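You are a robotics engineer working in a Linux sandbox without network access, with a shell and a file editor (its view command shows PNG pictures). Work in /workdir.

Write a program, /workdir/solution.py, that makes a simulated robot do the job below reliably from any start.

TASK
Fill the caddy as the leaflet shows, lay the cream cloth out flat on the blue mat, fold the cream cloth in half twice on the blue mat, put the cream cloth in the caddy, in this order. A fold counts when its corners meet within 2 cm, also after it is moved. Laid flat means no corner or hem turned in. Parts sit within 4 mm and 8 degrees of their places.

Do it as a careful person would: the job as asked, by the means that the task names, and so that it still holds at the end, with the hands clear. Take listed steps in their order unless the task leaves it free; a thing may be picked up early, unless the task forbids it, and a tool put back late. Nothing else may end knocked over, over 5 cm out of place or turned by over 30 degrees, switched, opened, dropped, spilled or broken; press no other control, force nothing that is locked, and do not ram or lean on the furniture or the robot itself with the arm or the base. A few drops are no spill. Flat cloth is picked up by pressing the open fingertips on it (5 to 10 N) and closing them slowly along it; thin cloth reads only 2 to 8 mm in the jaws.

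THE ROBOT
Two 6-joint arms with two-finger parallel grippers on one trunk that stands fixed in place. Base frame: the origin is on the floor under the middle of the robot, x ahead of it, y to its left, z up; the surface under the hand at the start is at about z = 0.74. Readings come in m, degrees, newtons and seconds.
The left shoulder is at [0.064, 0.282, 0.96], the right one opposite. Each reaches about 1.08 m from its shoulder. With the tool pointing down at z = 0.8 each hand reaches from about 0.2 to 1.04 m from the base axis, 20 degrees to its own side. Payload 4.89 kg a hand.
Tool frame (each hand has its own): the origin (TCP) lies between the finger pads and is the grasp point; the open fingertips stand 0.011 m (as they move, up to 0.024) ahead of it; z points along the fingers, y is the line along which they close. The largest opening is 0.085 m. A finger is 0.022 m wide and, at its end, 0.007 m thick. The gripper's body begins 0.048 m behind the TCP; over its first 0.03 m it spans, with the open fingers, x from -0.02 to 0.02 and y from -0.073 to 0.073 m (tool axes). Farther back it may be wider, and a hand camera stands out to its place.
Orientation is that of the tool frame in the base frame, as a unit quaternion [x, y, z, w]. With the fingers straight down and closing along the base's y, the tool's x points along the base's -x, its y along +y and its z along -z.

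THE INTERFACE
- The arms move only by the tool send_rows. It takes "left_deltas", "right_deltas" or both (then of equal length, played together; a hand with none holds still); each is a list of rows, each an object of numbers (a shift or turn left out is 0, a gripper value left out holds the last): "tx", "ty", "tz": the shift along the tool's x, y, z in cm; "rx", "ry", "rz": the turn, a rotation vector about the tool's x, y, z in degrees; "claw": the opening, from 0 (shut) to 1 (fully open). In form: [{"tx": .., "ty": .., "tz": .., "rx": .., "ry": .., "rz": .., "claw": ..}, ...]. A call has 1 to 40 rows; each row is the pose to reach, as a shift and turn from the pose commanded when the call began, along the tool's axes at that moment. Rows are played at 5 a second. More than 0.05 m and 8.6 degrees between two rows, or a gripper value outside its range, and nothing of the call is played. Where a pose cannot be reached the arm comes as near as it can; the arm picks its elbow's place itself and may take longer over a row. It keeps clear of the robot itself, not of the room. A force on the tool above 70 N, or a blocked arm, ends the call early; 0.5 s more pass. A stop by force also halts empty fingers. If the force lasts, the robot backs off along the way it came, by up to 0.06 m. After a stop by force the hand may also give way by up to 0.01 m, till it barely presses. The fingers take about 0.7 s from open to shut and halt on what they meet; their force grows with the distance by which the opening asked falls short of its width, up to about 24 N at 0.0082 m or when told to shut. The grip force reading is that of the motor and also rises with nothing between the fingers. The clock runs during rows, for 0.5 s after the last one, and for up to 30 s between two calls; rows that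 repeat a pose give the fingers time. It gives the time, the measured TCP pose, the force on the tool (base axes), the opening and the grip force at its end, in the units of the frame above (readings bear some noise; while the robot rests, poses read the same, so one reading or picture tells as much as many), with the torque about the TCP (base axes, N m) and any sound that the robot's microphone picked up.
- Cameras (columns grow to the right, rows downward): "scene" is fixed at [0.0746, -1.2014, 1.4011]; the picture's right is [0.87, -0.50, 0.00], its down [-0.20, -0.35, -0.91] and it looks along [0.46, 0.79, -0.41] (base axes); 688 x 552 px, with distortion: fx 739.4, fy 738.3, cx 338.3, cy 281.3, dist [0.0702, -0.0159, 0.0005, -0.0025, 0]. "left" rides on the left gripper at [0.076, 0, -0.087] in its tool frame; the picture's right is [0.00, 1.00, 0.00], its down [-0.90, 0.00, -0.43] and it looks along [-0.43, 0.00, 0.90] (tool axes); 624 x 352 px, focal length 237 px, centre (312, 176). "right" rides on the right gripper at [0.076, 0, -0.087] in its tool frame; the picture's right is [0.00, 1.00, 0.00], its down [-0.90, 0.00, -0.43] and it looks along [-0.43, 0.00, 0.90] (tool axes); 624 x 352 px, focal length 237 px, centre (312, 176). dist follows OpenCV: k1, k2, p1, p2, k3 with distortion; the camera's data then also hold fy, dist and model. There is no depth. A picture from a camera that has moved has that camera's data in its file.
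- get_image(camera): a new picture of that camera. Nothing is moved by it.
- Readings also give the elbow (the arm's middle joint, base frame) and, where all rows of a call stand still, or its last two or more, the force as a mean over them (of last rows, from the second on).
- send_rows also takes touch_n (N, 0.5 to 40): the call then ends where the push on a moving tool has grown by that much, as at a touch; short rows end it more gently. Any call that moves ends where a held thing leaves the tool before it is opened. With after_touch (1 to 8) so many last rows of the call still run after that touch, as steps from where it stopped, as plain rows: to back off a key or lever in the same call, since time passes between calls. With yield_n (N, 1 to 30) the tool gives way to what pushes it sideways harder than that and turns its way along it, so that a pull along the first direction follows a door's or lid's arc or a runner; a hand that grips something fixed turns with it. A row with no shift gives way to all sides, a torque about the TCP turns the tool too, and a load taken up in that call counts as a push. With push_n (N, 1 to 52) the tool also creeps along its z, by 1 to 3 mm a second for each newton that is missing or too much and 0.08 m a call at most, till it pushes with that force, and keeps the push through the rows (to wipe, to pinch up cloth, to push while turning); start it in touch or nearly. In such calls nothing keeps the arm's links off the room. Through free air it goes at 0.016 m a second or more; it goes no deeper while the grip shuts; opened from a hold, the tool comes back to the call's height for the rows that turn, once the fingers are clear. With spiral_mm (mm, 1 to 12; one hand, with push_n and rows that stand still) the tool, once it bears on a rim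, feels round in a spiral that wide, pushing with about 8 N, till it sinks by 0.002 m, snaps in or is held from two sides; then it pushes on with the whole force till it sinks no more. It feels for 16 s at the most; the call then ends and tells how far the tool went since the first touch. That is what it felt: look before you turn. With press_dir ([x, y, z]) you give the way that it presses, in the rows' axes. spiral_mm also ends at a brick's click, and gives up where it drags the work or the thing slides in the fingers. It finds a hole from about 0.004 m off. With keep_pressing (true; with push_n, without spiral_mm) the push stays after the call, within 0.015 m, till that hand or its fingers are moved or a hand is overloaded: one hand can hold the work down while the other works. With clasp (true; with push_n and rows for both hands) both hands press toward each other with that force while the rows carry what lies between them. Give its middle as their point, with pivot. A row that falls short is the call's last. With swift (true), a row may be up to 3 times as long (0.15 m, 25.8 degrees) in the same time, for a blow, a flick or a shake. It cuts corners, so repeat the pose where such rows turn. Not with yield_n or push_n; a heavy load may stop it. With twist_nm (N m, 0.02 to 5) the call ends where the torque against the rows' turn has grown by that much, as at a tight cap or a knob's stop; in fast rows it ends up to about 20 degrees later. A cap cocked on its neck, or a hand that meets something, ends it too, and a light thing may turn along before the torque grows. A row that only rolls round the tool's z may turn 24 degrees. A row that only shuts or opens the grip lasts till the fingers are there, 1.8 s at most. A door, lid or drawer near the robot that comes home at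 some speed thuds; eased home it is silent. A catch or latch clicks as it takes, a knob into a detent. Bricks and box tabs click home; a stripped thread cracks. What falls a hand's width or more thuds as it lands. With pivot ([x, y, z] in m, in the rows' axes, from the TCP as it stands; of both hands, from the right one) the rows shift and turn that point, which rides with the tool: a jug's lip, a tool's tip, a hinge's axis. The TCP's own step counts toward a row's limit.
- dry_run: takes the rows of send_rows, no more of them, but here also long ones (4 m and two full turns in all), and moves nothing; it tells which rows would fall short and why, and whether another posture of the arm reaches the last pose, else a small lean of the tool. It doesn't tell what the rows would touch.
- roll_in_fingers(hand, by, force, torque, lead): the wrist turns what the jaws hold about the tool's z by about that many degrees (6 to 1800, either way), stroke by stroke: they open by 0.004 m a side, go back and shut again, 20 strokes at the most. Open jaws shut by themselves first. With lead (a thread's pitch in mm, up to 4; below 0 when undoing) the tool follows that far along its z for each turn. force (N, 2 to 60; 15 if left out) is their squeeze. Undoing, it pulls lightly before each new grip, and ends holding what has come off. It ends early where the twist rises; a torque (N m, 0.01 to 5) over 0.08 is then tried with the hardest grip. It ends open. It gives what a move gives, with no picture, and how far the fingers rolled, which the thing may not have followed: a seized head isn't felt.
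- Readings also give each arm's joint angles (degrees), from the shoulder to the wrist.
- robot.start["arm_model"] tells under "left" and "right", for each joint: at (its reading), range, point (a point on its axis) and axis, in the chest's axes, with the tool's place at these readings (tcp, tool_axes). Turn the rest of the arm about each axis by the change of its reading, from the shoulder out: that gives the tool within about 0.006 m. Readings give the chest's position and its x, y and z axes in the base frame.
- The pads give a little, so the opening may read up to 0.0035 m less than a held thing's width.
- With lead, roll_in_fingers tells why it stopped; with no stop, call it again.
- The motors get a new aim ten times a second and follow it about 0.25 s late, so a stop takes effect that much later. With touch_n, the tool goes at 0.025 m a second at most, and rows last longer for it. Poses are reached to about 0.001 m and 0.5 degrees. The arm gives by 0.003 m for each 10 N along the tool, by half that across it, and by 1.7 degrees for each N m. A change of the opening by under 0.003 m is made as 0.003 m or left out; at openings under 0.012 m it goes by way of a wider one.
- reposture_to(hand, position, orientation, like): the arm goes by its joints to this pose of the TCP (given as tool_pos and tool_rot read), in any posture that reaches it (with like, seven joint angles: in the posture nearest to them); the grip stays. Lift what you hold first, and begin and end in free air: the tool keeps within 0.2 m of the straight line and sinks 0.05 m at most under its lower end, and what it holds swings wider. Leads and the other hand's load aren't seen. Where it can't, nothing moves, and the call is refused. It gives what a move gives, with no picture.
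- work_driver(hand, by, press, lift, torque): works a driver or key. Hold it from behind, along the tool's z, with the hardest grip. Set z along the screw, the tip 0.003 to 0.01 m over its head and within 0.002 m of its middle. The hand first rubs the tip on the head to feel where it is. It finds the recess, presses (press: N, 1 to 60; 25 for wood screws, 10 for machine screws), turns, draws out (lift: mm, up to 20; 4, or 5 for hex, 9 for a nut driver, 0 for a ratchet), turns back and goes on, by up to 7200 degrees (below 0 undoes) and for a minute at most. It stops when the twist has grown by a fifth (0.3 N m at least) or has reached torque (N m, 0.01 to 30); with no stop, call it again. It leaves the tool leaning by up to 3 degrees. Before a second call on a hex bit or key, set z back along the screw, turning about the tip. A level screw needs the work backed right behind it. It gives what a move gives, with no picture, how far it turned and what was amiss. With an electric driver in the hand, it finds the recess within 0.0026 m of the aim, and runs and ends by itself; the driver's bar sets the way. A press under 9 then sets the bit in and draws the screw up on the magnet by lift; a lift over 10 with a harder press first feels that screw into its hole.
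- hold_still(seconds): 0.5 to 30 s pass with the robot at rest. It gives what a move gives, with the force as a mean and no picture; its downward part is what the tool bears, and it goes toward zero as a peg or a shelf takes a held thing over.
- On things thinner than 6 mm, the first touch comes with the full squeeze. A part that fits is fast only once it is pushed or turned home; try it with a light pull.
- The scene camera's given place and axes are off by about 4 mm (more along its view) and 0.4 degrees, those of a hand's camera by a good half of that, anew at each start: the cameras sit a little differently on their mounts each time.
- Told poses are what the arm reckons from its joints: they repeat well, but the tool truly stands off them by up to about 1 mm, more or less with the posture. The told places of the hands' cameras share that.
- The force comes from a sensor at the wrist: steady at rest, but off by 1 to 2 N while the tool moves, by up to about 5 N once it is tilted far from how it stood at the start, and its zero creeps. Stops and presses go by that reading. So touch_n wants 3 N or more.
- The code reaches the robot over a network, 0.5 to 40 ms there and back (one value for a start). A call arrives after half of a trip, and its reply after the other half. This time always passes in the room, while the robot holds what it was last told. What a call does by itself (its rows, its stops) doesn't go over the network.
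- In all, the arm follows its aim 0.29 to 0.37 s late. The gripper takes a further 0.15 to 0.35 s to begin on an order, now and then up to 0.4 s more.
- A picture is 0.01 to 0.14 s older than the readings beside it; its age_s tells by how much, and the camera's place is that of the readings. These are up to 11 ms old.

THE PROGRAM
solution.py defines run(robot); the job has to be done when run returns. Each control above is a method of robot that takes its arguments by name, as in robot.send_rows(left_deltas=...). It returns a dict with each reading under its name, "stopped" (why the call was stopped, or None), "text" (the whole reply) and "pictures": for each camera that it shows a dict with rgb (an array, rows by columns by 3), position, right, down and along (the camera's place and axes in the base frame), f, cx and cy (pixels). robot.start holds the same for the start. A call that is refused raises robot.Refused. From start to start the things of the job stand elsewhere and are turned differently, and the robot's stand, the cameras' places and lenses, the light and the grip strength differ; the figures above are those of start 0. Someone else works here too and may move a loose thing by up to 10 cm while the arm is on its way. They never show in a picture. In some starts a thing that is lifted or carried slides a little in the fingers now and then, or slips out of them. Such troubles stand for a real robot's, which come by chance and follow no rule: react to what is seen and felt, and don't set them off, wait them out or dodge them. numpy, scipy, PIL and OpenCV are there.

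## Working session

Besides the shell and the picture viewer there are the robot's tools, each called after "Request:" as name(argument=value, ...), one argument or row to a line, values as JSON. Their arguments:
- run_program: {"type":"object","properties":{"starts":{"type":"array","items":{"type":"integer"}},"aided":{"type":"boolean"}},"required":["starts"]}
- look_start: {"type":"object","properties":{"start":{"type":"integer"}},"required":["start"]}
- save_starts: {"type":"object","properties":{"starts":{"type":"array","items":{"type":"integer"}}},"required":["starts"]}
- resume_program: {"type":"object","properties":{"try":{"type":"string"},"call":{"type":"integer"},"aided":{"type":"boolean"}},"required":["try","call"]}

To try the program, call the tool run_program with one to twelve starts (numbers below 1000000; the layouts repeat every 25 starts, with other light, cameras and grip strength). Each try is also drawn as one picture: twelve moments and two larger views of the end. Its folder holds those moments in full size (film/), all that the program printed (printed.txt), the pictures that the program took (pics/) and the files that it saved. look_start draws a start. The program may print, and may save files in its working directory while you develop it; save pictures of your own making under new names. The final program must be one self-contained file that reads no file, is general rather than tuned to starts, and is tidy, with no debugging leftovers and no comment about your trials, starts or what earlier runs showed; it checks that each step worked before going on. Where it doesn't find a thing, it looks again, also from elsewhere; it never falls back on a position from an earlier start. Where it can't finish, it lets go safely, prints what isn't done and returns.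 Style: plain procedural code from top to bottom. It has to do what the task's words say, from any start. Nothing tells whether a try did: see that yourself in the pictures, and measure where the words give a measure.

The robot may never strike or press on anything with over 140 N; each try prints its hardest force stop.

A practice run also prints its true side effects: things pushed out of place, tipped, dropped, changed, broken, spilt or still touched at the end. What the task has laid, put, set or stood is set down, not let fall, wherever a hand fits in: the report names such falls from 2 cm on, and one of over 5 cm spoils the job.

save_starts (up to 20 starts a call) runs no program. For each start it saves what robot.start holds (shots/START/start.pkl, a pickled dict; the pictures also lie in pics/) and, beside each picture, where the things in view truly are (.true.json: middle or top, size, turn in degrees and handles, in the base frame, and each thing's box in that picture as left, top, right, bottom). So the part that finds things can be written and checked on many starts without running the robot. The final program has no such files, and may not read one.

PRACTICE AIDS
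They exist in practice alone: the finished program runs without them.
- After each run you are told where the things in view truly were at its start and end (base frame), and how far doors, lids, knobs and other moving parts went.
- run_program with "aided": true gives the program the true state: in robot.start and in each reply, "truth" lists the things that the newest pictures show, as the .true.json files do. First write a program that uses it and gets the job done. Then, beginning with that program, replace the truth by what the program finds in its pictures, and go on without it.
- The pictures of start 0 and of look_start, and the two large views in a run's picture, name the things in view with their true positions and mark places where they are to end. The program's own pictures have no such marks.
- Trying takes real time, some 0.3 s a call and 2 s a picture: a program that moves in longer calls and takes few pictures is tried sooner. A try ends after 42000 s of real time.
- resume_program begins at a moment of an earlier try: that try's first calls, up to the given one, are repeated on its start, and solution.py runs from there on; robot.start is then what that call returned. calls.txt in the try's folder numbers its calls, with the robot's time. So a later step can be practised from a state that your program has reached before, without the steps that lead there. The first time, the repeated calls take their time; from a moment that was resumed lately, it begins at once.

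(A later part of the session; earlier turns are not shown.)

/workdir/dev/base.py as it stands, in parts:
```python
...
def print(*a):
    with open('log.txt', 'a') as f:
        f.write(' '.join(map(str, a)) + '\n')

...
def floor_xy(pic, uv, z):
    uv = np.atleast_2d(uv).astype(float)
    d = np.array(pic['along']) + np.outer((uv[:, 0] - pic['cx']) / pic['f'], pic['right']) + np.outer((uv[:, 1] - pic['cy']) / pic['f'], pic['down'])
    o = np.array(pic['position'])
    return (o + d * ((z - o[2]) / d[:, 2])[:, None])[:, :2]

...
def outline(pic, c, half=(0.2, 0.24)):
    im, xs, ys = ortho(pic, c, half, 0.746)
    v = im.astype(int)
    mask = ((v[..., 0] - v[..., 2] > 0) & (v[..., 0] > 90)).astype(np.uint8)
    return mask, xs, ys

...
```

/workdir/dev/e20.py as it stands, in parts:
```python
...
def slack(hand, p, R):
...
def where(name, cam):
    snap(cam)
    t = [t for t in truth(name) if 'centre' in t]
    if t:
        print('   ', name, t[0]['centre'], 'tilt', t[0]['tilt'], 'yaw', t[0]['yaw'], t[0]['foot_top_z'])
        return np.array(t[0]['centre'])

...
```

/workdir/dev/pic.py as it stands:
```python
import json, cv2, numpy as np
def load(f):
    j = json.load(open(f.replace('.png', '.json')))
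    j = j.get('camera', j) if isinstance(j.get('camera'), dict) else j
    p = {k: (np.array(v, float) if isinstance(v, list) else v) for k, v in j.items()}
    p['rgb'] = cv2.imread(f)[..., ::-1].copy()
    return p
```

View /workdir/view/a.png

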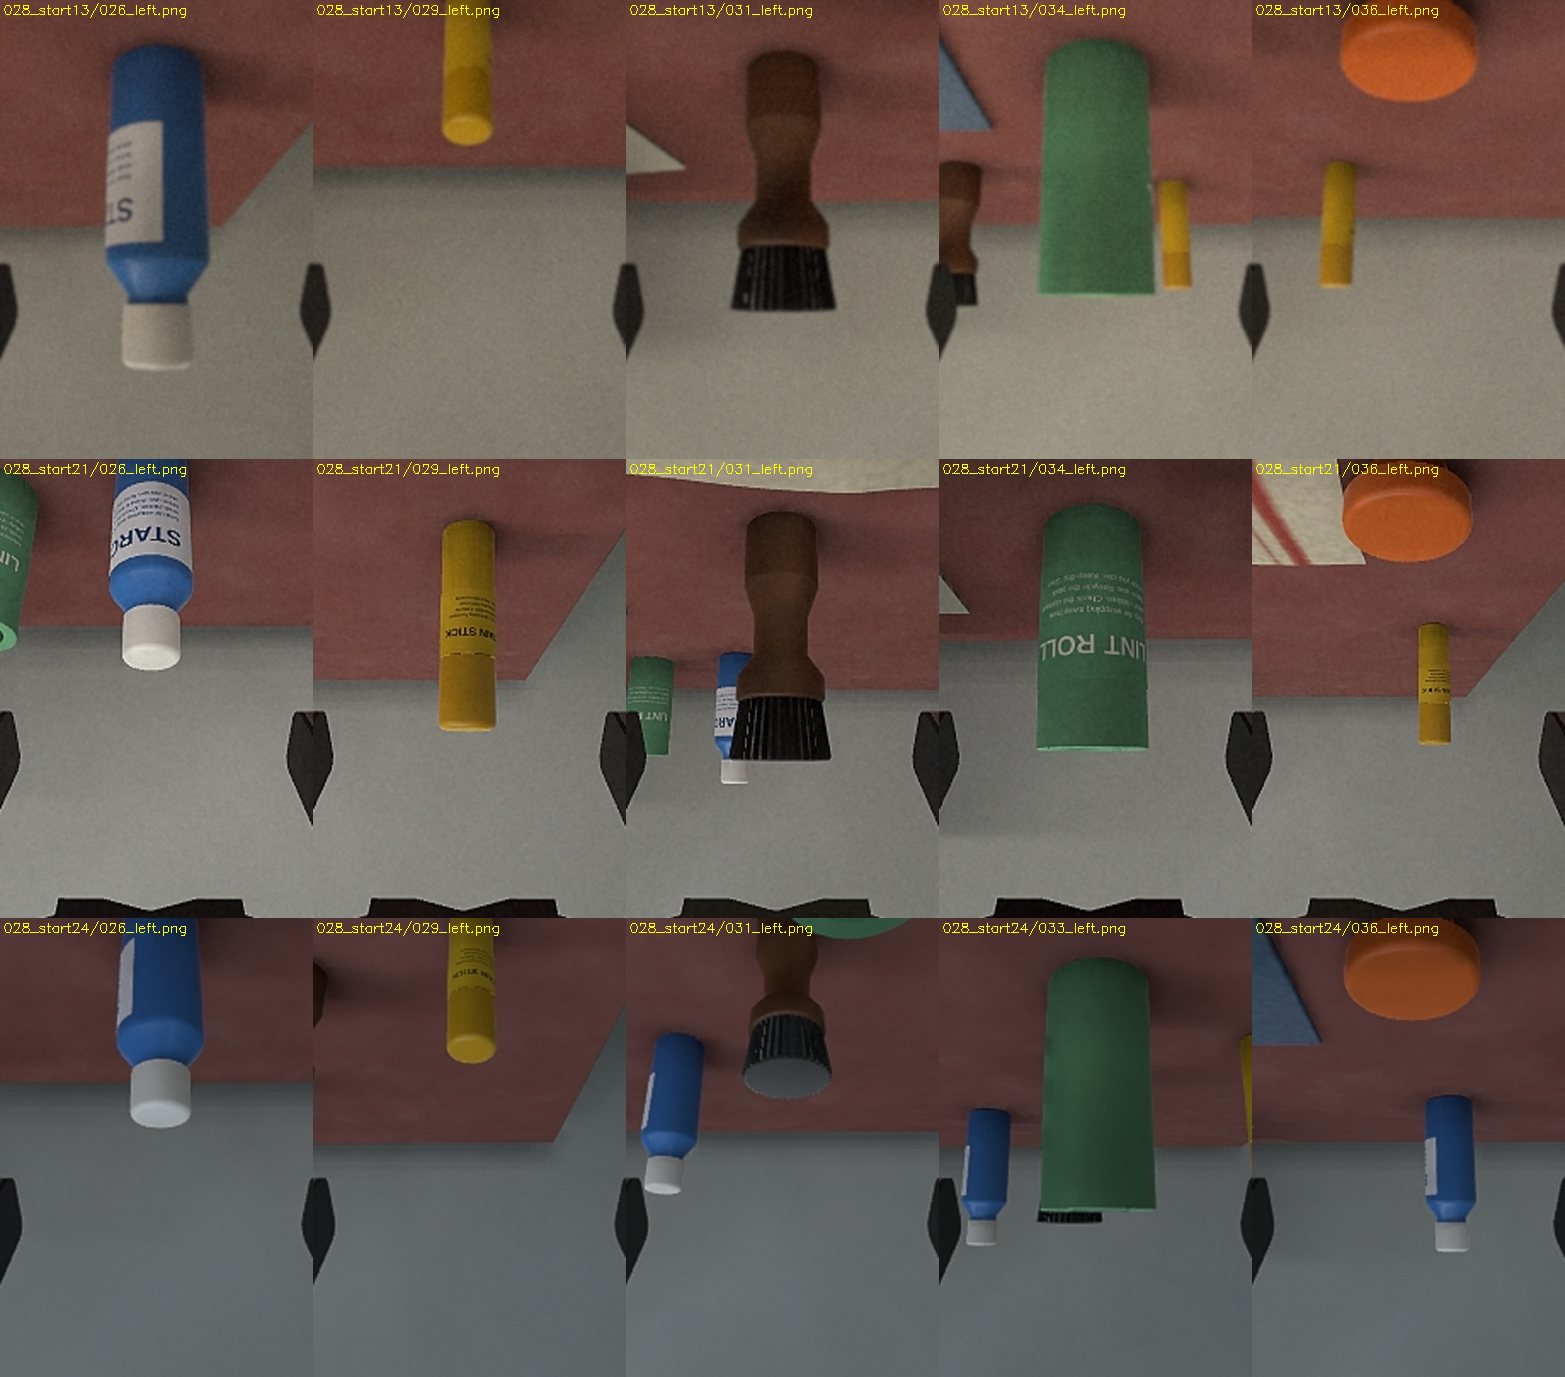

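```bash
cd /workdir; python3 - <<'E'
import sys; sys.path.insert(0,'dev')
from pic import *
V=[('028_start13/pics/026_left',(0.734,0.417)),('028_start21/pics/029_left',(0.771,0.436)),('028_start21/pics/031_left',(0.698,0.218)),('028_start21/pics/034_left',(0.957,0.076)),('003_start0/pics/013_left',(0.758,0.224))]
out=[]
for f,c in V:
    p=load('runs/'+f+'.png')
    v=np.array(c)-p['position'][:2]; v/=np.linalg.norm(v); s=np.array([-v[1],v[0],0])
    a,z=np.meshgrid(np.arange(-0.03,0.03,0.0002),np.arange(0.13,-0.01,-0.0002))
    d=np.array([*c,0.74])+a[...,None]*s+z[...,None]*np.array([0,0,1])-p['position']
    k=p['f']/(d@p['along'])
    im=cv2.remap(p['rgb'][...,::-1],(p['cx']-.5+k*(d@p['right'])).astype(np.float32),(p['cy']-.5+k*(d@p['down'])).astype(np.float32),cv2.INTER_CUBIC)
    im=np.clip(im*1.6,0,255).astype(np.uint8)
    for i in range(0,700,50):
        im[i,::3]=255; cv2.putText(im,str(130-i//5),(0,i+10),0,0.4,(0,255,255))
    for j in range(0,300,50): im[::3,j]=255
    out.append(im)
cv2.imwrite('view/a.png',np.hstack(out))
E
```

```text
(no output)
```

View /workdir/view/a.png

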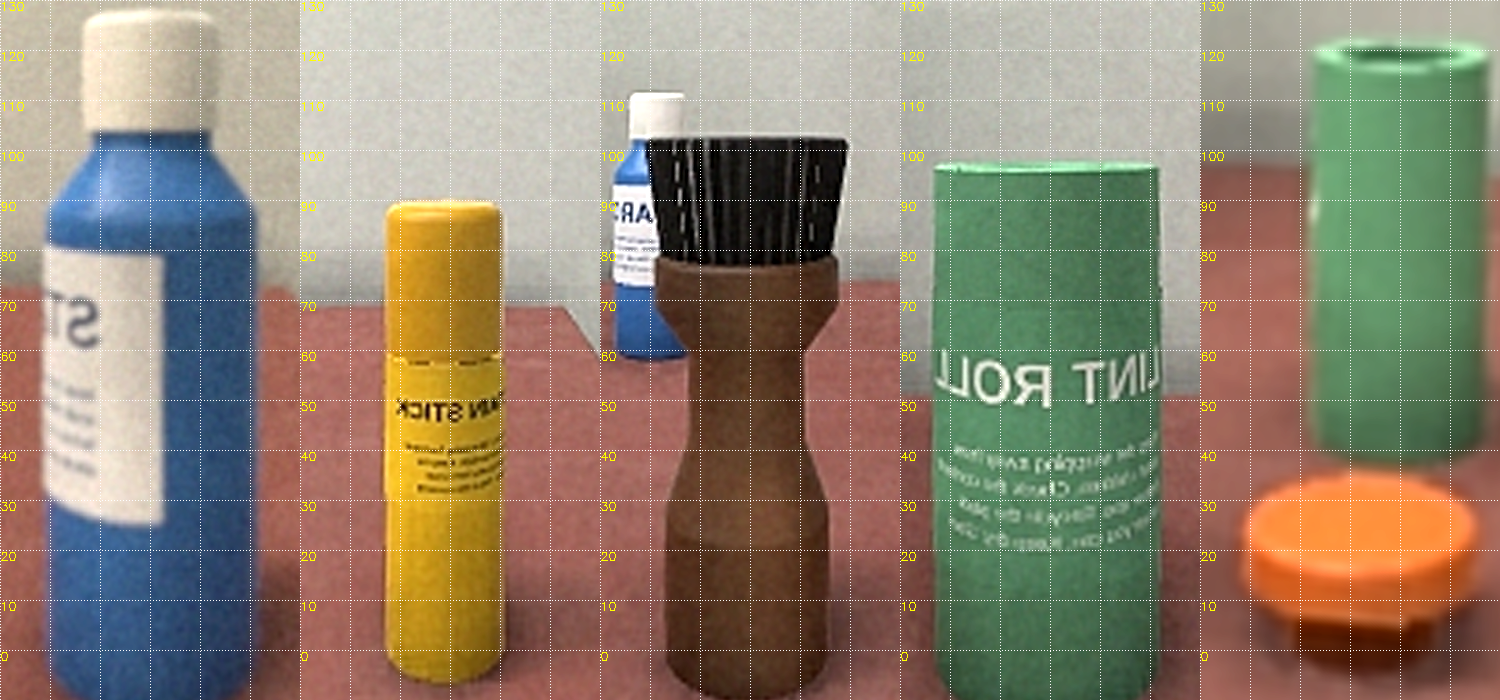

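```bash
cd /workdir
cat > dev/colstat.py <<'E'
import sys; sys.path.insert(0,'dev')
from pic import *
import json
def proj(p,P):
    d=np.atleast_2d(P)-p['position']; k=p['f']/(d@p['along'])
    return np.stack([p['cx']+k*(d@p['right']),p['cy']+k*(d@p['down'])],-1)
def col(p,P):
    uv=proj(p,P); ok=(uv[:,0]>2)&(uv[:,0]<621)&(uv[:,1]>2)&((uv[:,1]<205)|((abs(uv[:,0]-312)<75)&(uv[:,1]<320)))
    if ok.sum()<max(1,len(uv)*0.3): return None
    u=uv[ok].astype(int); return np.median(p['blur'][u[:,1],u[:,0]],0)
def feat(c): 
    l=np.log(c+4.); return np.array([l[0]-l[1],l[2]-l[1],l.mean()])
D={}
for s in range(40):
  for cam in ('left','right'):
    p=load(f'shots/{s}/pics/000_{cam}.png'); p['blur']=cv2.GaussianBlur(p['rgb'].astype(np.float32),(0,0),0.8)
    T={t['name']+('T' if 'top' in t else ''):t for c in ('scene','left','right') for t in json.load(open(f'shots/{s}/pics/000_{c}.true.json'))['things']}
    m=np.array(T['blue matT']['top']); rnd=np.random.RandomState(0)
    R={}
    R['mat']=col(p,m+rnd.uniform(-1,1,(60,3))*[.17,.17,0]+[0,0.02,0])
    R['table']=col(p,np.vstack([m+[.25,.4,0]+rnd.uniform(-1,1,(60,3))*[.12,.15,0],m+[-.2,-0.1,0]+rnd.uniform(-1,1,(20,3))*[.01,.3,0],m+[0,-.6,0]+rnd.uniform(-1,1,(30,3))*[.15,.05,0]]) if cam=='left' else np.vstack([m+[-.2,-0.1,0]+rnd.uniform(-1,1,(20,3))*[.01,.3,0],m+[.2,-0.1,0]+rnd.uniform(-1,1,(20,3))*[.01,.3,0]]))
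    R['caddy']=col(p,m+[-.05,-.37,0]+rnd.uniform(-1,1,(20,3))*[.06,.06,0])
    R['cloth']=col(p,np.array(T['cream cloth']['centre'])+rnd.uniform(-1,1,(20,3))*[.06,.06,0])
    for n,k,zs in (('blue starch bottle','bottle',(.012,.02,.09)),('blue starch bottle','cap',(.126,)),('yellow stain stick','stick',(.03,.06,.09)),('round clothes brush','handle',(.012,.02,.025)),('round clothes brush','bristle',(.106,)),('green lint roll','roll',(.02,.03,.05)),('orange stopper','stopper',(.025,))):
        if n in T and cam=='left':
            c=np.array(T[n]['centre']); v=p['position']-c; v[2]=0; v/=np.linalg.norm(v)
            R[k]=col(p,np.array([[c[0],c[1],.74+z]+v*(0 if len(zs)==1 else T[n]['size'][0]*.4) for z in zs]))
    if R['table'] is None: continue
    for k,c in R.items():
        if c is not None: D.setdefault(k,[]).append(np.r_[feat(c),feat(c)-feat(R['table'])])
np.set_printoptions(precision=2,suppress=True,linewidth=170)
for k,v in D.items():
    v=np.array(v); print(f'{k:8s}',len(v),'med',np.median(v,0),'\n            p7',np.percentile(v,7,0),'p93',np.percentile(v,93,0))
E
python3 dev/colstat.py
```

```text
mat      63 med [-0.2   0.18  4.47 -0.62  0.28  0.03] 
            p7 [-0.25  0.14  4.35 -0.65  0.27 -0.11] p93 [-0.15  0.24  4.62 -0.6   0.31  0.16]
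table    65 med [ 0.42 -0.1   4.45  0.    0.    0.  ] 
            p7 [ 0.36 -0.15  4.22  0.    0.    0.  ] p93 [ 0.47 -0.04  4.66  0.    0.    0.  ]
cloth    57 med [ 0.06 -0.17  5.1  -0.37 -0.06  0.65] 
            p7 [ 0.01 -0.21  4.78 -0.4  -0.09  0.32] p93 [ 0.1  -0.12  5.23 -0.34 -0.04  0.79]
bottle   29 med [-0.43  0.35  4.15 -0.87  0.47 -0.22] 
            p7 [-0.53 -0.16  3.71 -0.94 -0.08 -0.53] p93 [-0.33  0.47  4.38 -0.76  0.57  0.  ]
stick    29 med [ 0.26 -1.47  4.29 -0.18 -1.34 -0.1 ] 
            p7 [ 0.19 -1.73  3.99 -0.22 -1.57 -0.26] p93 [ 0.31 -1.12  4.47 -0.13 -1.02  0.1 ]
handle   33 med [ 0.45 -0.41  3.69  0.04 -0.33 -0.76] 
            p7 [-0.29 -0.57  3.27 -0.73 -0.44 -0.99] p93 [ 0.55 -0.26  4.63  0.11 -0.18  0.25]
roll     33 med [-0.37 -0.32  4.32 -0.82 -0.21 -0.05] 
            p7 [-0.43 -0.35  4.15 -0.86 -0.24 -0.17] p93 [-0.29 -0.25  4.54 -0.72 -0.15  0.12]
stopper  31 med [ 0.68 -0.8   4.5   0.26 -0.7   0.13] 
            p7 [ 0.64 -0.89  4.37  0.22 -0.75  0.08] p93 [ 0.73 -0.62  4.73  0.28 -0.56  0.3 ]
caddy    30 med [ 0.02 -0.07  5.38 -0.39  0.02  0.82] 
            p7 [-0.02 -0.1   5.27 -0.41  0.01  0.76] p93 [ 0.05 -0.02  5.48 -0.38  0.04  0.87]
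cap      12 med [ 0.01 -0.05  5.3  -0.41  0.05  0.96] 
            p7 [-0.02 -0.08  5.2  -0.44  0.05  0.88] p93 [ 0.04 -0.02  5.41 -0.39  0.07  0.99]
bristle  23 med [ 0.02 -0.05  4.01 -0.42  0.06 -0.33] 
            p7 [-0.02 -0.12  3.73 -0.44  0.03 -0.6 ] p93 [ 0.07  0.01  4.24 -0.39  0.08 -0.11]
```

```bash
mkdir -p /workdir/src; cd /workdir; cat > src/10_head.py <<'E'
"""Fills the ironing caddy, lays the cloth flat on the mat, folds it twice and puts it in the caddy."""
from collections import namedtuple

import cv2
import numpy as np
from scipy.optimize import least_squares
from scipy.spatial.transform import Rotation as Rot

UP = np.array([0.0, 0.0, 1.0])
TABLE_Z, MAT_Z = 0.740, 0.744
MAT_HALF = np.array([0.18, 0.21])
FULL_OPEN = 0.085

# The caddy, from the middle of its underside.
CADDY_HALF = np.array([0.15, 0.13])
RIM_Z, FLOOR_Z, PEG_Z = 0.036, 0.005, 0.064
BIN_MIDDLE = np.array([-0.037, 0.0, FLOOR_Z])
BIN_HALF = np.array([0.107, 0.124])
ROW_X = 0.110
CADDY_RINGS = [(0.092, RIM_Z, 0.0222), (0.033, RIM_Z, 0.0132), (-0.030, RIM_Z, 0.0178), (-0.092, PEG_Z, 0.011)]

# A part is a body of revolution made of convex pieces, each a list of (height, radius) in mm.
# grip: height of the TCP on it; seat: its foot's place in the caddy; mouth: the height at which it enters.
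Part = namedtuple('Part', 'name colours pieces height radius grip seat mouth')
PARTS = [
    Part('starch bottle', ('blue', 'white'),
         [[(0, 20), (1, 21), (86, 21), (90, 19.5), (100, 12)], [(102, 13.5), (124.5, 13.5), (126, 12)]],
         0.126, 0.021, 0.084, (ROW_X, 0.092, FLOOR_Z), RIM_Z),
    Part('stain stick', ('yellow',), [[(0, 11), (1, 11.7), (90.5, 12), (92, 10.5)]],
         0.092, 0.012, 0.075, (ROW_X, 0.033, FLOOR_Z), RIM_Z),
    Part('clothes brush', ('brown', 'dark'),
         [[(0, 15.3), (1, 16.3), (30, 16.3), (45, 11.5)], [(45, 11.5), (62, 11.5)],
          [(62, 11.5), (72, 18), (82, 18)], [(82, 17), (106, 20)]],
         0.106, 0.020, 0.085, (ROW_X, -0.030, FLOOR_Z), RIM_Z),
    Part('lint roll', ('green',), [[(0, 22.5), (100, 22.5)]],
         0.100, 0.0225, 0.080, (ROW_X, -0.092, FLOOR_Z), PEG_Z),
    Part('stopper', ('orange',), [[(0, 14), (14, 14)], [(14, 23.5), (23.5, 23.5), (25, 22)]],
         0.025, 0.0235, 0.036, (ROW_X, -0.092, FLOOR_Z + 0.086), FLOOR_Z + 0.100),
]

# Means and spreads of log(red/green), log(blue/green) and log brightness relative to the table's.
COLOURS = {
    'table': ((0.42, -0.10, 0.0), (0.07, 0.07, 0.45)),
    'mat': ((-0.20, 0.18, 0.0), (0.06, 0.06, 0.45)),
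    'cloth': ((0.05, -0.17, 0.6), (0.05, 0.05, 0.40)),
    'white': ((0.02, -0.06, 0.7), (0.05, 0.05, 0.40)),
    'dark': ((0.02, -0.05, -0.8), (0.07, 0.09, 0.55)),
    'blue': ((-0.50, 0.40, -0.2), (0.13, 0.10, 0.45)),
    'yellow': ((0.26, -1.35, -0.1), (0.10, 0.38, 0.50)),
    'brown': ((0.47, -0.46, -0.7), (0.10, 0.13, 0.40)),
    'green': ((-0.37, -0.30, -0.1), (0.10, 0.10, 0.60)),
    'orange': ((0.70, -0.80, 0.1), (0.12, 0.20, 0.45)),
}

# What the program has learnt so far: the robot, its last reply, the cameras' corrections, mat and caddy.
S = {}


class Trouble(Exception):
    """A step did not work; the message says how."""


# ---------------------------------------------------------------- geometry

def unit(v):
    v = np.asarray(v, float)
    return v / np.linalg.norm(v)


def at(xy, z):
    return np.array([xy[0], xy[1], z], float)


def turn(axis, degrees):
    return Rot.from_euler(axis, degrees, degrees=True)


def down(yaw=0.0, lean=0.0, roll=0.0):
    """Fingers down, closing along y; lean points them toward +x, roll toward +y, then yaw turns all that."""
    return turn('z', yaw) * turn('x', roll) * turn('y', 180 - lean)


def ahead(opening):
    """How far the fingertips stand ahead of the TCP."""
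    return 0.024 - 0.013 * (opening / FULL_OPEN) ** 2.6


def heading(v):
    return np.degrees(np.arctan2(v[1], v[0]))


def grid(*axes):
    return np.stack(np.meshgrid(*axes, indexing='ij'), -1)


E
cat > src/20_vision.py <<'E'
# ---------------------------------------------------------------- pictures

def colour_maps(rgb):
    """For each colour, how likely each pixel is to have it. Table and mat tell the cast and the exposure."""
    logs = np.log(cv2.GaussianBlur(rgb, (0, 0), 0.8) + 4)
    tint = np.dstack([logs[..., 0] - logs[..., 1], logs[..., 2] - logs[..., 1], logs.mean(-1)])
    cast = np.vstack([tint[::3, ::3].reshape(-1, 3) - COLOURS[name][0] for name in ('table', 'mat')])
    cast = cast[np.hypot(cast[:, 0], cast[:, 1]) < 0.13]
    tint -= np.median(cast, 0) if len(cast) > 300 else (0, 0, 4.3)
    like = {name: (1 + (((tint - np.float32(mean)) / np.float32(spread)) ** 2).sum(-1) / 8) ** -5 / np.prod(spread)
            for name, (mean, spread) in COLOURS.items()}
    total = sum(like.values()) + 0.02
    return {name: (value / total).astype(np.float32) for name, value in like.items()}, tint


def clear_of_fingers(pic, opening):
    """1 where the picture is not hidden by the hand's own fingers, else 0."""
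    rows, columns = pic['rgb'].shape[:2]
    tip = np.array([0.011 - 0.076, opening / 2, ahead(opening) + 0.087])
    depth = tip @ (-0.43, 0, 0.90)
    u, v = pic['f'] * tip[1] / depth, pic['cy'] + pic['f'] * (tip @ (-0.90, 0, -0.43)) / depth
    mask = np.ones((rows, columns), np.float32)
    for side in (-1, 1):
        finger = [(u - 6, v - 9), (u + 26, v - 9), (u + 52, v + 26), (u + 112, v + 38), (columns / 2, rows - 12),
                  (columns / 2, rows), (0, rows), (0, rows - 24), (u - 6, rows - 24)]
        cv2.fillPoly(mask, [np.int32([(pic['cx'] + side * a, b) for a, b in finger])], 0)
    return mask


def prepared(raw, opening, mount):
    """A camera's picture with what is derived from it; mount corrects the camera's place and axes."""
    rgb = np.asarray(raw['rgb'], np.float32)
    pic = dict(rgb=rgb, f=raw['f'], cx=raw['cx'] - 0.5, cy=raw['cy'] - 0.5, position=np.array(raw['position']),
               axes=Rot.from_matrix(np.array([raw['right'], raw['down'], raw['along']]).T).as_matrix())
    pic['smooth'] = cv2.GaussianBlur(rgb, (0, 0), 0.7)
    pic['maps'], pic['tint'] = colour_maps(rgb)
    pic['clear'] = clear_of_fingers(pic, opening)
    return remounted(pic, mount)


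def remounted(pic, mount):
    return dict(pic, position=pic['position'] + pic['axes'] @ mount[:3],
                axes=pic['axes'] @ Rot.from_rotvec(mount[3:]).as_matrix())


def project(pic, points):
    d = (points - pic['position']) @ pic['axes']
    return d[..., :2] * (pic['f'] / np.maximum(d[..., 2:], 1e-3)) + (pic['cx'], pic['cy'])


def back_project(pic, uv, z):
    uv = np.asarray(uv, float)
    rays = np.concatenate([uv - (pic['cx'], pic['cy']), np.full_like(uv[..., :1], pic['f'])], -1) @ pic['axes'].T
    return pic['position'] + rays * (z - pic['position'][2]) / np.minimum(rays[..., 2:], -1e-3)


def sample(image, uv):
    """The image's values at an array of pixel places with two leading axes; 0 outside the picture."""
    return cv2.remap(image, np.clip(uv, -9, 9999).astype(np.float32), None, cv2.INTER_LINEAR)


def edge_offsets(pic, uv, normals, reach):
    """How far along its normal the clearest edge lies from each pixel place, and how far to trust it."""
    steps = np.arange(-reach - 1, reach + 1.1, 0.5)
    lines = uv[:, None] + normals[:, None] * steps[:, None]
    colours = sample(pic['smooth'], lines)
    change = np.linalg.norm(colours[:, 2:] - colours[:, :-2], axis=-1)
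    best = 1 + np.argmax((change * np.exp(-0.5 * (steps[1:-1] / reach) ** 2))[:, 1:-1], 1)
    before, peak, after = (change[np.arange(len(uv)), best + k] for k in (-1, 0, 1))
    offsets = steps[best + 1] + 0.25 * (before - after) / np.minimum(before - 2 * peak + after, -1e-6)
    seen = (sample(pic['clear'], lines).min(1) > 0.99) & (peak >= np.maximum(before, after))
    return np.where(seen, offsets, 0), np.clip(peak / 10, 0, 1) * seen


def fit_edges(pics, outline, place, rot, slack, pivot=None, frame=Rot.identity(), mount_slack=(0, 0), reach=5):
    """Moves a model until its outline lies on the pictures' edges.

    outline(pic, place, rot) gives short segments in the model's own axes. slack holds the shifts (m) and
    turns (degrees) to be expected along the frame's axes, mount_slack those of the camera on its mount.
    Gives the place, the rotation, the camera's correction and the share of the outline that fits."""
    scale = np.r_[slack[:3], np.radians(slack[3:]), [mount_slack[0]] * 3, [np.radians(mount_slack[1])] * 3]
    pivot = place if pivot is None else pivot

    def moved(x):
        step = x * scale
        twist = Rot.from_rotvec(frame.apply(step[3:6]))
        return pivot + twist.apply(place - pivot) + frame.apply(step[:3]), twist * rot, step[6:]

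    def misses(x):
        p, r, mount = moved(x)
        return np.concatenate([((project(remounted(pic, mount), p + r.apply(points)) - uv) * normals).sum(1)
                               for pic, points, uv, normals in found])

    x, trust = np.zeros(12), np.zeros(0)
    for width in (reach, (reach + 2) / 2, 2, 2):
        p, r, mount = moved(x)
        found, trusts = [], []
        for pic in pics:
            view = remounted(pic, mount)
            segments = outline(view, p, r)
            ends = project(view, p + segments @ r.as_matrix().T)
            along = ends[:, 1] - ends[:, 0]
            normals = along[:, ::-1] * (1, -1) / np.maximum(np.linalg.norm(along, axis=1, keepdims=True), 1e-6)
            offsets, sure = edge_offsets(view, ends.mean(1), normals, width)
            shown = sample(view['clear'], ends.mean(1)[None])[0] > 0.99
            found.append((pic, segments.mean(1)[shown], (ends.mean(1) + normals * offsets[:, None])[shown],
                          normals[shown]))
            trusts.append(sure[shown])
        trust = np.concatenate(trusts)
        if trust.sum() < 10:
            return place, rot, np.zeros(6), 0.0
        for _ in range(3):
            weights = np.sqrt(trust / (1 + (misses(x) / (0.25 * width)) ** 2))
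            x = least_squares(lambda y: np.r_[misses(y) * weights, y], x, method='lm', max_nfev=40).x
    return *moved(x), float(np.mean((np.abs(misses(x)) < 1) & (trust > 0.2)))


# ---------------------------------------------------------------- finding the mat and the caddy

def segments_of(points):
    return np.stack([points[:-1], points[1:]], 1)


def circle(middle, radius, count=48):
    angles = np.linspace(0, 2 * np.pi, count + 1)
    return np.asarray(middle) + radius * np.stack([np.cos(angles), np.sin(angles), 0 * angles], 1)


def rectangle_sides(half, z, inset):
    """The four sides as (outward normal, points along it)."""
    sides = []
    for k in (0, 1):
        for sign in (-1, 1):
            normal, along = np.eye(3)[k] * sign, np.eye(3)[1 - k]
            run = np.linspace(inset - half[1 - k], half[1 - k] - inset, 40)
            sides.append((normal, normal * half[k] + along * run[:, None] + UP * z))
    return sides


def best_match(pic, evidence, points, wanted, places, yaws):
    """The place and yaw at which the evidence (-1 to 1) under the points best agrees with what is wanted."""
    evidence = cv2.GaussianBlur(evidence * pic['clear'], (0, 0), 1.0)
    scores = np.array([sample(evidence, project(pic, places[:, None] + turn('z', yaw).apply(points))) @ wanted
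                       for yaw in yaws]) / np.abs(wanted).sum()
    k, i = np.unravel_index(np.argmax(scores), scores.shape)
    return places[i], turn('z', yaws[k]), scores[k, i]


def border_points(half, z, gap):
    sides = rectangle_sides(half, z, 0.015)
    inner, outer = (np.vstack([run[::4] + normal * shift for normal, run in sides]) for shift in (-gap, gap))
    return np.vstack([inner, outer]), np.r_[np.ones(len(inner)), -np.ones(len(outer))]


def mat_outline(pic, place, rot):
    return np.vstack([segments_of(run) for _, run in rectangle_sides(MAT_HALF, 0, 0.01)])


def find_mat(pic):
    """The middle of the mat's top, or None."""
    places = grid(np.arange(0.45, 0.95, 0.004), np.arange(-0.35, 0.3, 0.004), [MAT_Z]).reshape(-1, 3)
    place, rot, score = best_match(pic, 2 * pic['maps']['mat'] - 1, *border_points(MAT_HALF, 0, 0.005), places, [0])
    place, _, _, share = fit_edges([pic], mat_outline, place, rot, (0.005, 0.005, 0, 0, 0, 0))
    return place if score > 0.4 and share > 0.4 else None


def caddy_outline(pic, place, rot):
    """The rims of the holes, the peg's top, and the walls' upper edges where they stand out against the table."""
    eye = rot.inv().apply(pic['position'] - place)
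    lines = [circle((ROW_X, y, z), radius) for y, z, radius in CADDY_RINGS[S['filled']:]]
    lines += [run for normal, run in rectangle_sides(CADDY_HALF, RIM_Z, 0.015) if normal @ (eye - run[0]) < -0.01]
    return np.vstack([segments_of(line) for line in lines] + [np.zeros((0, 2, 3))])


def find_caddy(pic, near, span, yaws):
    """The caddy's place and rotation within span of a point, or None."""
    points, wanted = border_points(CADDY_HALF, RIM_Z, 0.006)
    evidence = 1 - 2 * (pic['maps']['table'] + pic['maps']['mat'])
    place, rot = at(near, TABLE_Z), turn('z', np.mean(yaws))
    for step, reach, turns in ((0.006, span, yaws), (0.002, 0.008, None)):
        steps = np.arange(-reach, reach + 1e-6, step)
        turns = heading(rot.apply((1, 0, 0))) + np.arange(-3, 4) if turns is None else turns
        place, rot, score = best_match(pic, evidence, points, wanted, place + grid(steps, steps, [0]).reshape(-1, 3),
                                       turns)
    place, rot, _, share = fit_edges([pic], caddy_outline, place, rot, (0.005, 0.005, 0, 0, 0, 2), reach=7)
    return (place, rot) if score > 0.2 and share > 0.55 else None


E
cat > dev/lib.py <<'E'
import glob, json, sys, re, os
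for _f in sorted(glob.glob('/workdir/src/[0-8]*.py')):
    exec(compile(open(_f).read(), _f, 'exec'))
np.set_printoptions(precision=4, suppress=True, linewidth=170)
def load(f, w=0.085, mount=np.zeros(6)):
    j = json.load(open(f.replace('.png', '.json')))
    j['rgb'] = cv2.imread(f)[..., ::-1].copy()
    p = prepared(j, w, mount); p['file'] = f
    return p
def draw(p, outline, place, rot, im=None, k=2, col=(0, 255, 0)):
    if im is None:
        im = cv2.resize((p['rgb'][..., ::-1] * (0.6 + 0.4 * p['clear'][..., None])).astype(np.uint8), None, fx=k, fy=k, interpolation=cv2.INTER_CUBIC)
    if outline is not None:
        for u in project(p, place + outline(p, place, rot).mean(1) @ rot.as_matrix().T):
            u = np.round((u + 0.5) * k - 0.5).astype(int)
            if 0 <= u[0] < im.shape[1] and 0 <= u[1] < im.shape[0]: im[u[1], u[0]] = col
    return im
def tile(ims, cols, out='/workdir/view/a.png'):
    h = max(i.shape[0] for i in ims); w = max(i.shape[1] for i in ims)
    T = np.zeros(((len(ims) + cols - 1) // cols * h, cols * w, 3), np.uint8)
    for k, i in enumerate(ims): T[k // cols * h:k // cols * h + i.shape[0], k % cols * w:k % cols * w + i.shape[1]] = i
    cv2.imwrite(out, T)
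E
cat > dev/t1.py <<'E'
exec(open('/workdir/dev/lib.py').read())
import time
S['filled']=0
for s,c,m in ((13,(.61,-.475),(.625,-.105)),(21,(.61,-.475),(.625,-.105)),(24,(.61,-.425),(.625,-.055))):
    P=[load(f) for f in sorted(glob.glob(f'runs/028_start{s}/pics/*right.png'))[1:]]
    t=time.time(); mat=find_mat(P[0]); print('mat',mat-at(m,MAT_Z),time.time()-t)
    t=time.time(); r=find_caddy(P[0],mat+[0,-.37,0],0.15,np.arange(-30,31,3)); print('caddy',r[0]-at(c,TABLE_Z),r[1].as_rotvec(degrees=True),time.time()-t)
    t=time.time(); p,rot,mount,share=fit_edges(P[1:],caddy_outline,*r,(.005,.005,0,0,0,2),mount_slack=(0.003,0.3),reach=9)
    print('BA',p-at(c,TABLE_Z),rot.as_rotvec(degrees=True),mount[:3]*1000,np.degrees(mount[3:]),share,time.time()-t)
    Q=[remounted(q,mount) for q in P]
    print('mat',find_mat(Q[0])-at(m,MAT_Z))
    for q in Q:
        a=fit_edges([q],caddy_outline,p,rot,(.005,.005,0,0,0,2)); print('   ',(a[0]-p)*1000,round(a[3],2))
    # per feature
    for y,z,rad in CADDY_RINGS:
        best=max(((fit_edges(Q[1:],lambda *_:segments_of(circle((ROW_X,y,z),rr)),p,rot,(.002,.002,.002,0,0,0),reach=3),rr) for rr in [rad]),key=lambda b:b[0][3])
        pp=best[0][0]; o=[]
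        for q in Q[1:]:
            sg=segments_of(circle((ROW_X,y,z),rad)); e=project(q,pp+rot.apply(sg.mean(1))); cc=project(q,pp+rot.apply([ROW_X,y,z])); n=e-cc; L=np.linalg.norm(n,axis=1); off,tr=edge_offsets(q,e,n/L[:,None],2)
            o+=list((off/L*rad)[tr>.5])
        print('  ring',y,(pp-p)*1000,'r',round((rad+np.median(o))*1000,2),round(best[0][3],2))
    for k,(n,run) in enumerate(rectangle_sides(CADDY_HALF,RIM_Z,.015)):
        V=[q for q in Q if n@(rot.inv().apply(q['position']-p)-run[0])<-.01]
        b=fit_edges(V,lambda *_:segments_of(run),p,rot,(*np.abs(n[:2])*.002,0,0,0,0),reach=3); print('  side',n,(b[0]-p)*1000,len(V))
tile([draw(q,caddy_outline,p,rot,k=1) for q in Q],3)
E
python3 dev/t1.py
```

```text
mat [0.0002 0.0011 0.    ] 0.1842949390411377
caddy [-0.0045  0.0041  0.    ] [0.     0.     0.0412] 0.16721677780151367
BA [-0.0019  0.0006  0.    ] [0.     0.     0.3918] [ 0.0638  0.9445 -3.5803] [-0.2765  0.1383  0.0531] 0.6388670338316287 0.12656402587890625
mat [0.0012 0.0018 0.    ]
    [1.0086 2.4618 0.    ] 0.68
    [ 0.0962 -0.0463  0.    ] 0.75
    [-0.2461  0.1028  0.    ] 0.59
    [0.0597 0.5056 0.    ] 0.54
    [-0.0555 -0.1648  0.    ] 0.68
    [ 0.2098 -0.1781  0.    ] 0.69
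  ring 0.092 [ 0.1751  0.909  -0.5194] r 22.15 0.89
  ring 0.033 [-0.2388 -0.2373 -0.4355] r 13.16 0.91
  ring -0.03 [-0.7345  0.7446  0.234 ] r 18.09 0.9
  ring -0.092 [ 1.781  -0.4489 -0.449 ] r 11.1 0.75
  side [-1. -0. -0.] [1.6073 0.     0.    ] 6
  side [1. 0. 0.] [1.0197 0.     0.    ] 4
  side [-0. -1. -0.] [ 0.     -0.0059  0.    ] 6
  side [0. 1. 0.] [ 0.     -1.1771  0.    ] 5
mat [-0.0009 -0.0023  0.    ] 0.15559983253479004
caddy [-0.0014 -0.0021  0.    ] [0.     0.     0.5042] 0.15366148948669434
BA [-0.001   0.0005  0.    ] [0.     0.     0.4185] [0.9853 1.2915 0.2655] [-0.1841  0.2948  0.2345] 0.5689381933438986 0.12407350540161133
mat [0.0025 0.0015 0.    ]
    [1.5647 2.3757 0.    ] 0.63
    [0.3376 0.016  0.    ] 0.7
    [-0.4139  0.1206  0.    ] 0.51
    [-0.0613  0.2184  0.    ] 0.49
    [-0.0685 -0.0478  0.    ] 0.58
    [ 0.2912 -0.1442  0.    ] 0.6
  ring 0.092 [ 0.1299  1.1697 -1.1986] r 22.08 0.82
  ring 0.033 [-0.3195 -0.1513 -1.1646] r 13.03 0.85
  ring -0.03 [-0.7746  0.6583 -0.331 ] r 17.93 0.88
  ring -0.092 [ 1.6493 -0.5511 -0.6211] r 11.22 0.58
  side [-1. -0. -0.] [1.8785 0.     0.    ] 6
  side [1. 0. 0.] [1.0001 0.     0.    ] 4
  side [-0. -1. -0.] [ 0.     -0.1732  0.    ] 6
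  side [0. 1. 0.] [ 0.     -0.6114  0.    ] 5
mat [-0.0001  0.0008  0.    ] 0.09389400482177734
caddy [-0.0014  0.0006  0.    ] [0.     0.     0.3146] 0.1438281536102295
BA [-0.0018  0.0001  0.    ] [0.     0.     0.5274] [-2.502  -0.3559  1.4438] [-0.1575  0.3178 -0.0056] 0.6337579617834395 0.12024617195129395
mat [0.0011 0.0008 0.    ]
    [0.8444 2.0969 0.    ] 0.66
    [ 0.1359 -0.0268  0.    ] 0.7
    [-0.102  -0.0045  0.    ] 0.62
    [-0.0701  0.2258  0.    ] 0.55
    [-0.1221 -0.0738  0.    ] 0.69
    [ 0.2942 -0.1249  0.    ] 0.64
  ring 0.092 [ 0.2128  0.8404 -0.5391] r 22.14 0.91
  ring 0.033 [-0.2312 -0.2706 -0.4755] r 13.14 0.91
  ring -0.03 [-0.6427  0.6627  0.3584] r 18.03 0.88
  ring -0.092 [ 1.9036 -0.4286 -0.5174] r 11.11 0.75
  side [-1. -0. -0.] [2.6345 0.     0.    ] 6
  side [1. 0. 0.] [1.0984 0.     0.    ] 4
  side [-0. -1. -0.] [ 0.     -0.0092  0.    ] 6
  side [0. 1. 0.] [ 0.     -1.0861  0.    ] 5
```

```bash
cd /workdir; cat > dev/t2.py <<'E'
exec(open('/workdir/dev/lib.py').read())
S['filled']=0
np.set_printoptions(precision=2)
# free dims: per ring x,y,z,r ; per side offset, z
def model(d):
    L=[circle(d[4*k:4*k+3],d[4*k+3]) for k in range(4)]
    sides=rectangle_sides(CADDY_HALF,0,.02)
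    L+=[run+n*d[16+k]+UP*d[20] for k,(n,run) in enumerate(sides)]
    return L,[None]*4+[n for n,_ in sides]
d0=np.r_[np.ravel([(ROW_X,y,z,r) for y,z,r in CADDY_RINGS]),0,0,0,0,RIM_Z]
runs=[]
for s,c in ((13,(.61,-.475)),(21,(.61,-.475)),(24,(.61,-.425))):
    P=[load(f) for f in sorted(glob.glob(f'runs/028_start{s}/pics/*right.png'))[1:]]
    p,rot,mount,share=fit_edges(P[1:],caddy_outline,at(c,TABLE_Z),Rot.identity(),(.002,.002,0,0,0,.3),mount_slack=(0.003,0.3),reach=9)
    runs.append((P,at(c,TABLE_Z),mount))
x=np.r_[d0,np.ravel([np.r_[m,0,0,0] for _,_,m in runs])]
for it,w in enumerate((3,2,2,1.5)):
    obs=[]
    L,N=model(x[:21])
    for i,(P,c,_) in enumerate(runs):
        e=x[21+9*i:30+9*i]
        for q in P:
            v=remounted(q,e[:6])
            for k,l in enumerate(L):
                if N[k] is not None and N[k]@(v['position']-c-l[0])>-.01: continue
                ends=project(v,c+e[6:9]+segments_of(l)); al=ends[:,1]-ends[:,0]; n=al[:,::-1]*(1,-1)/np.linalg.norm(al,axis=1,keepdims=True)
                off,tr=edge_offsets(v,ends.mean(1),n,w); ok=tr>.4
                obs.append((i,q,k,ok,(ends.mean(1)+n*off[:,None])[ok],n[ok]))
    def res(x):
        L,N=model(x[:21]); R=[]
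        for i,q,k,ok,uv,n in obs:
            e=x[21+9*i:30+9*i]
            R.append(((project(remounted(q,e[:6]),runs[i][1]+e[6:9]+segments_of(L[k]).mean(1)[ok])-uv)*n).sum(1))
        return np.r_[np.concatenate(R),np.ravel([x[21+9*i:30+9*i]/[.003,.003,.003,.005,.005,.005,.0001,.0001,.0001] for i in range(3)])]
    r=least_squares(res,x,loss='cauchy',f_scale=.3,x_scale=.001,max_nfev=15); x=r.x
print(x[:16].reshape(4,4)*1000,x[16:21]*1000,np.median(abs(r.fun)),np.mean(abs(r.fun)<.5))
for i in range(3): print(x[21+9*i:30+9*i]*1000)
L,N=model(x[:21]); P,c,_=runs[1]; e=x[30:39]
tile([draw(remounted(q,e[:6]),lambda *_:np.vstack([segments_of(l) for l in L]),c+e[6:9],Rot.identity(),k=2)[0:560,200:1000] for q in (P[1],P[2],P[3],P[5])],2)
E
python3 dev/t2.py
```

```text
[[107.45  94.23  35.3   22.08]
 [107.48  34.06  35.37  13.06]
 [107.5  -28.1   35.33  18.11]
 [110.57 -91.31  63.67  11.14]] [ 1.23 -0.56  0.33  0.15 34.77] 0.10097440246956754 0.9740853658536586
[ 1.09  1.65 -3.8  -1.48 -1.42 -1.27 -0.01  0.09  0.  ]
[ 1.93  1.95  1.13  1.3   1.69  2.04  0.8  -0.01 -1.01]
[-1.69  0.49  1.13  1.21  2.13 -0.05  0.15 -0.21 -0.  ]
```

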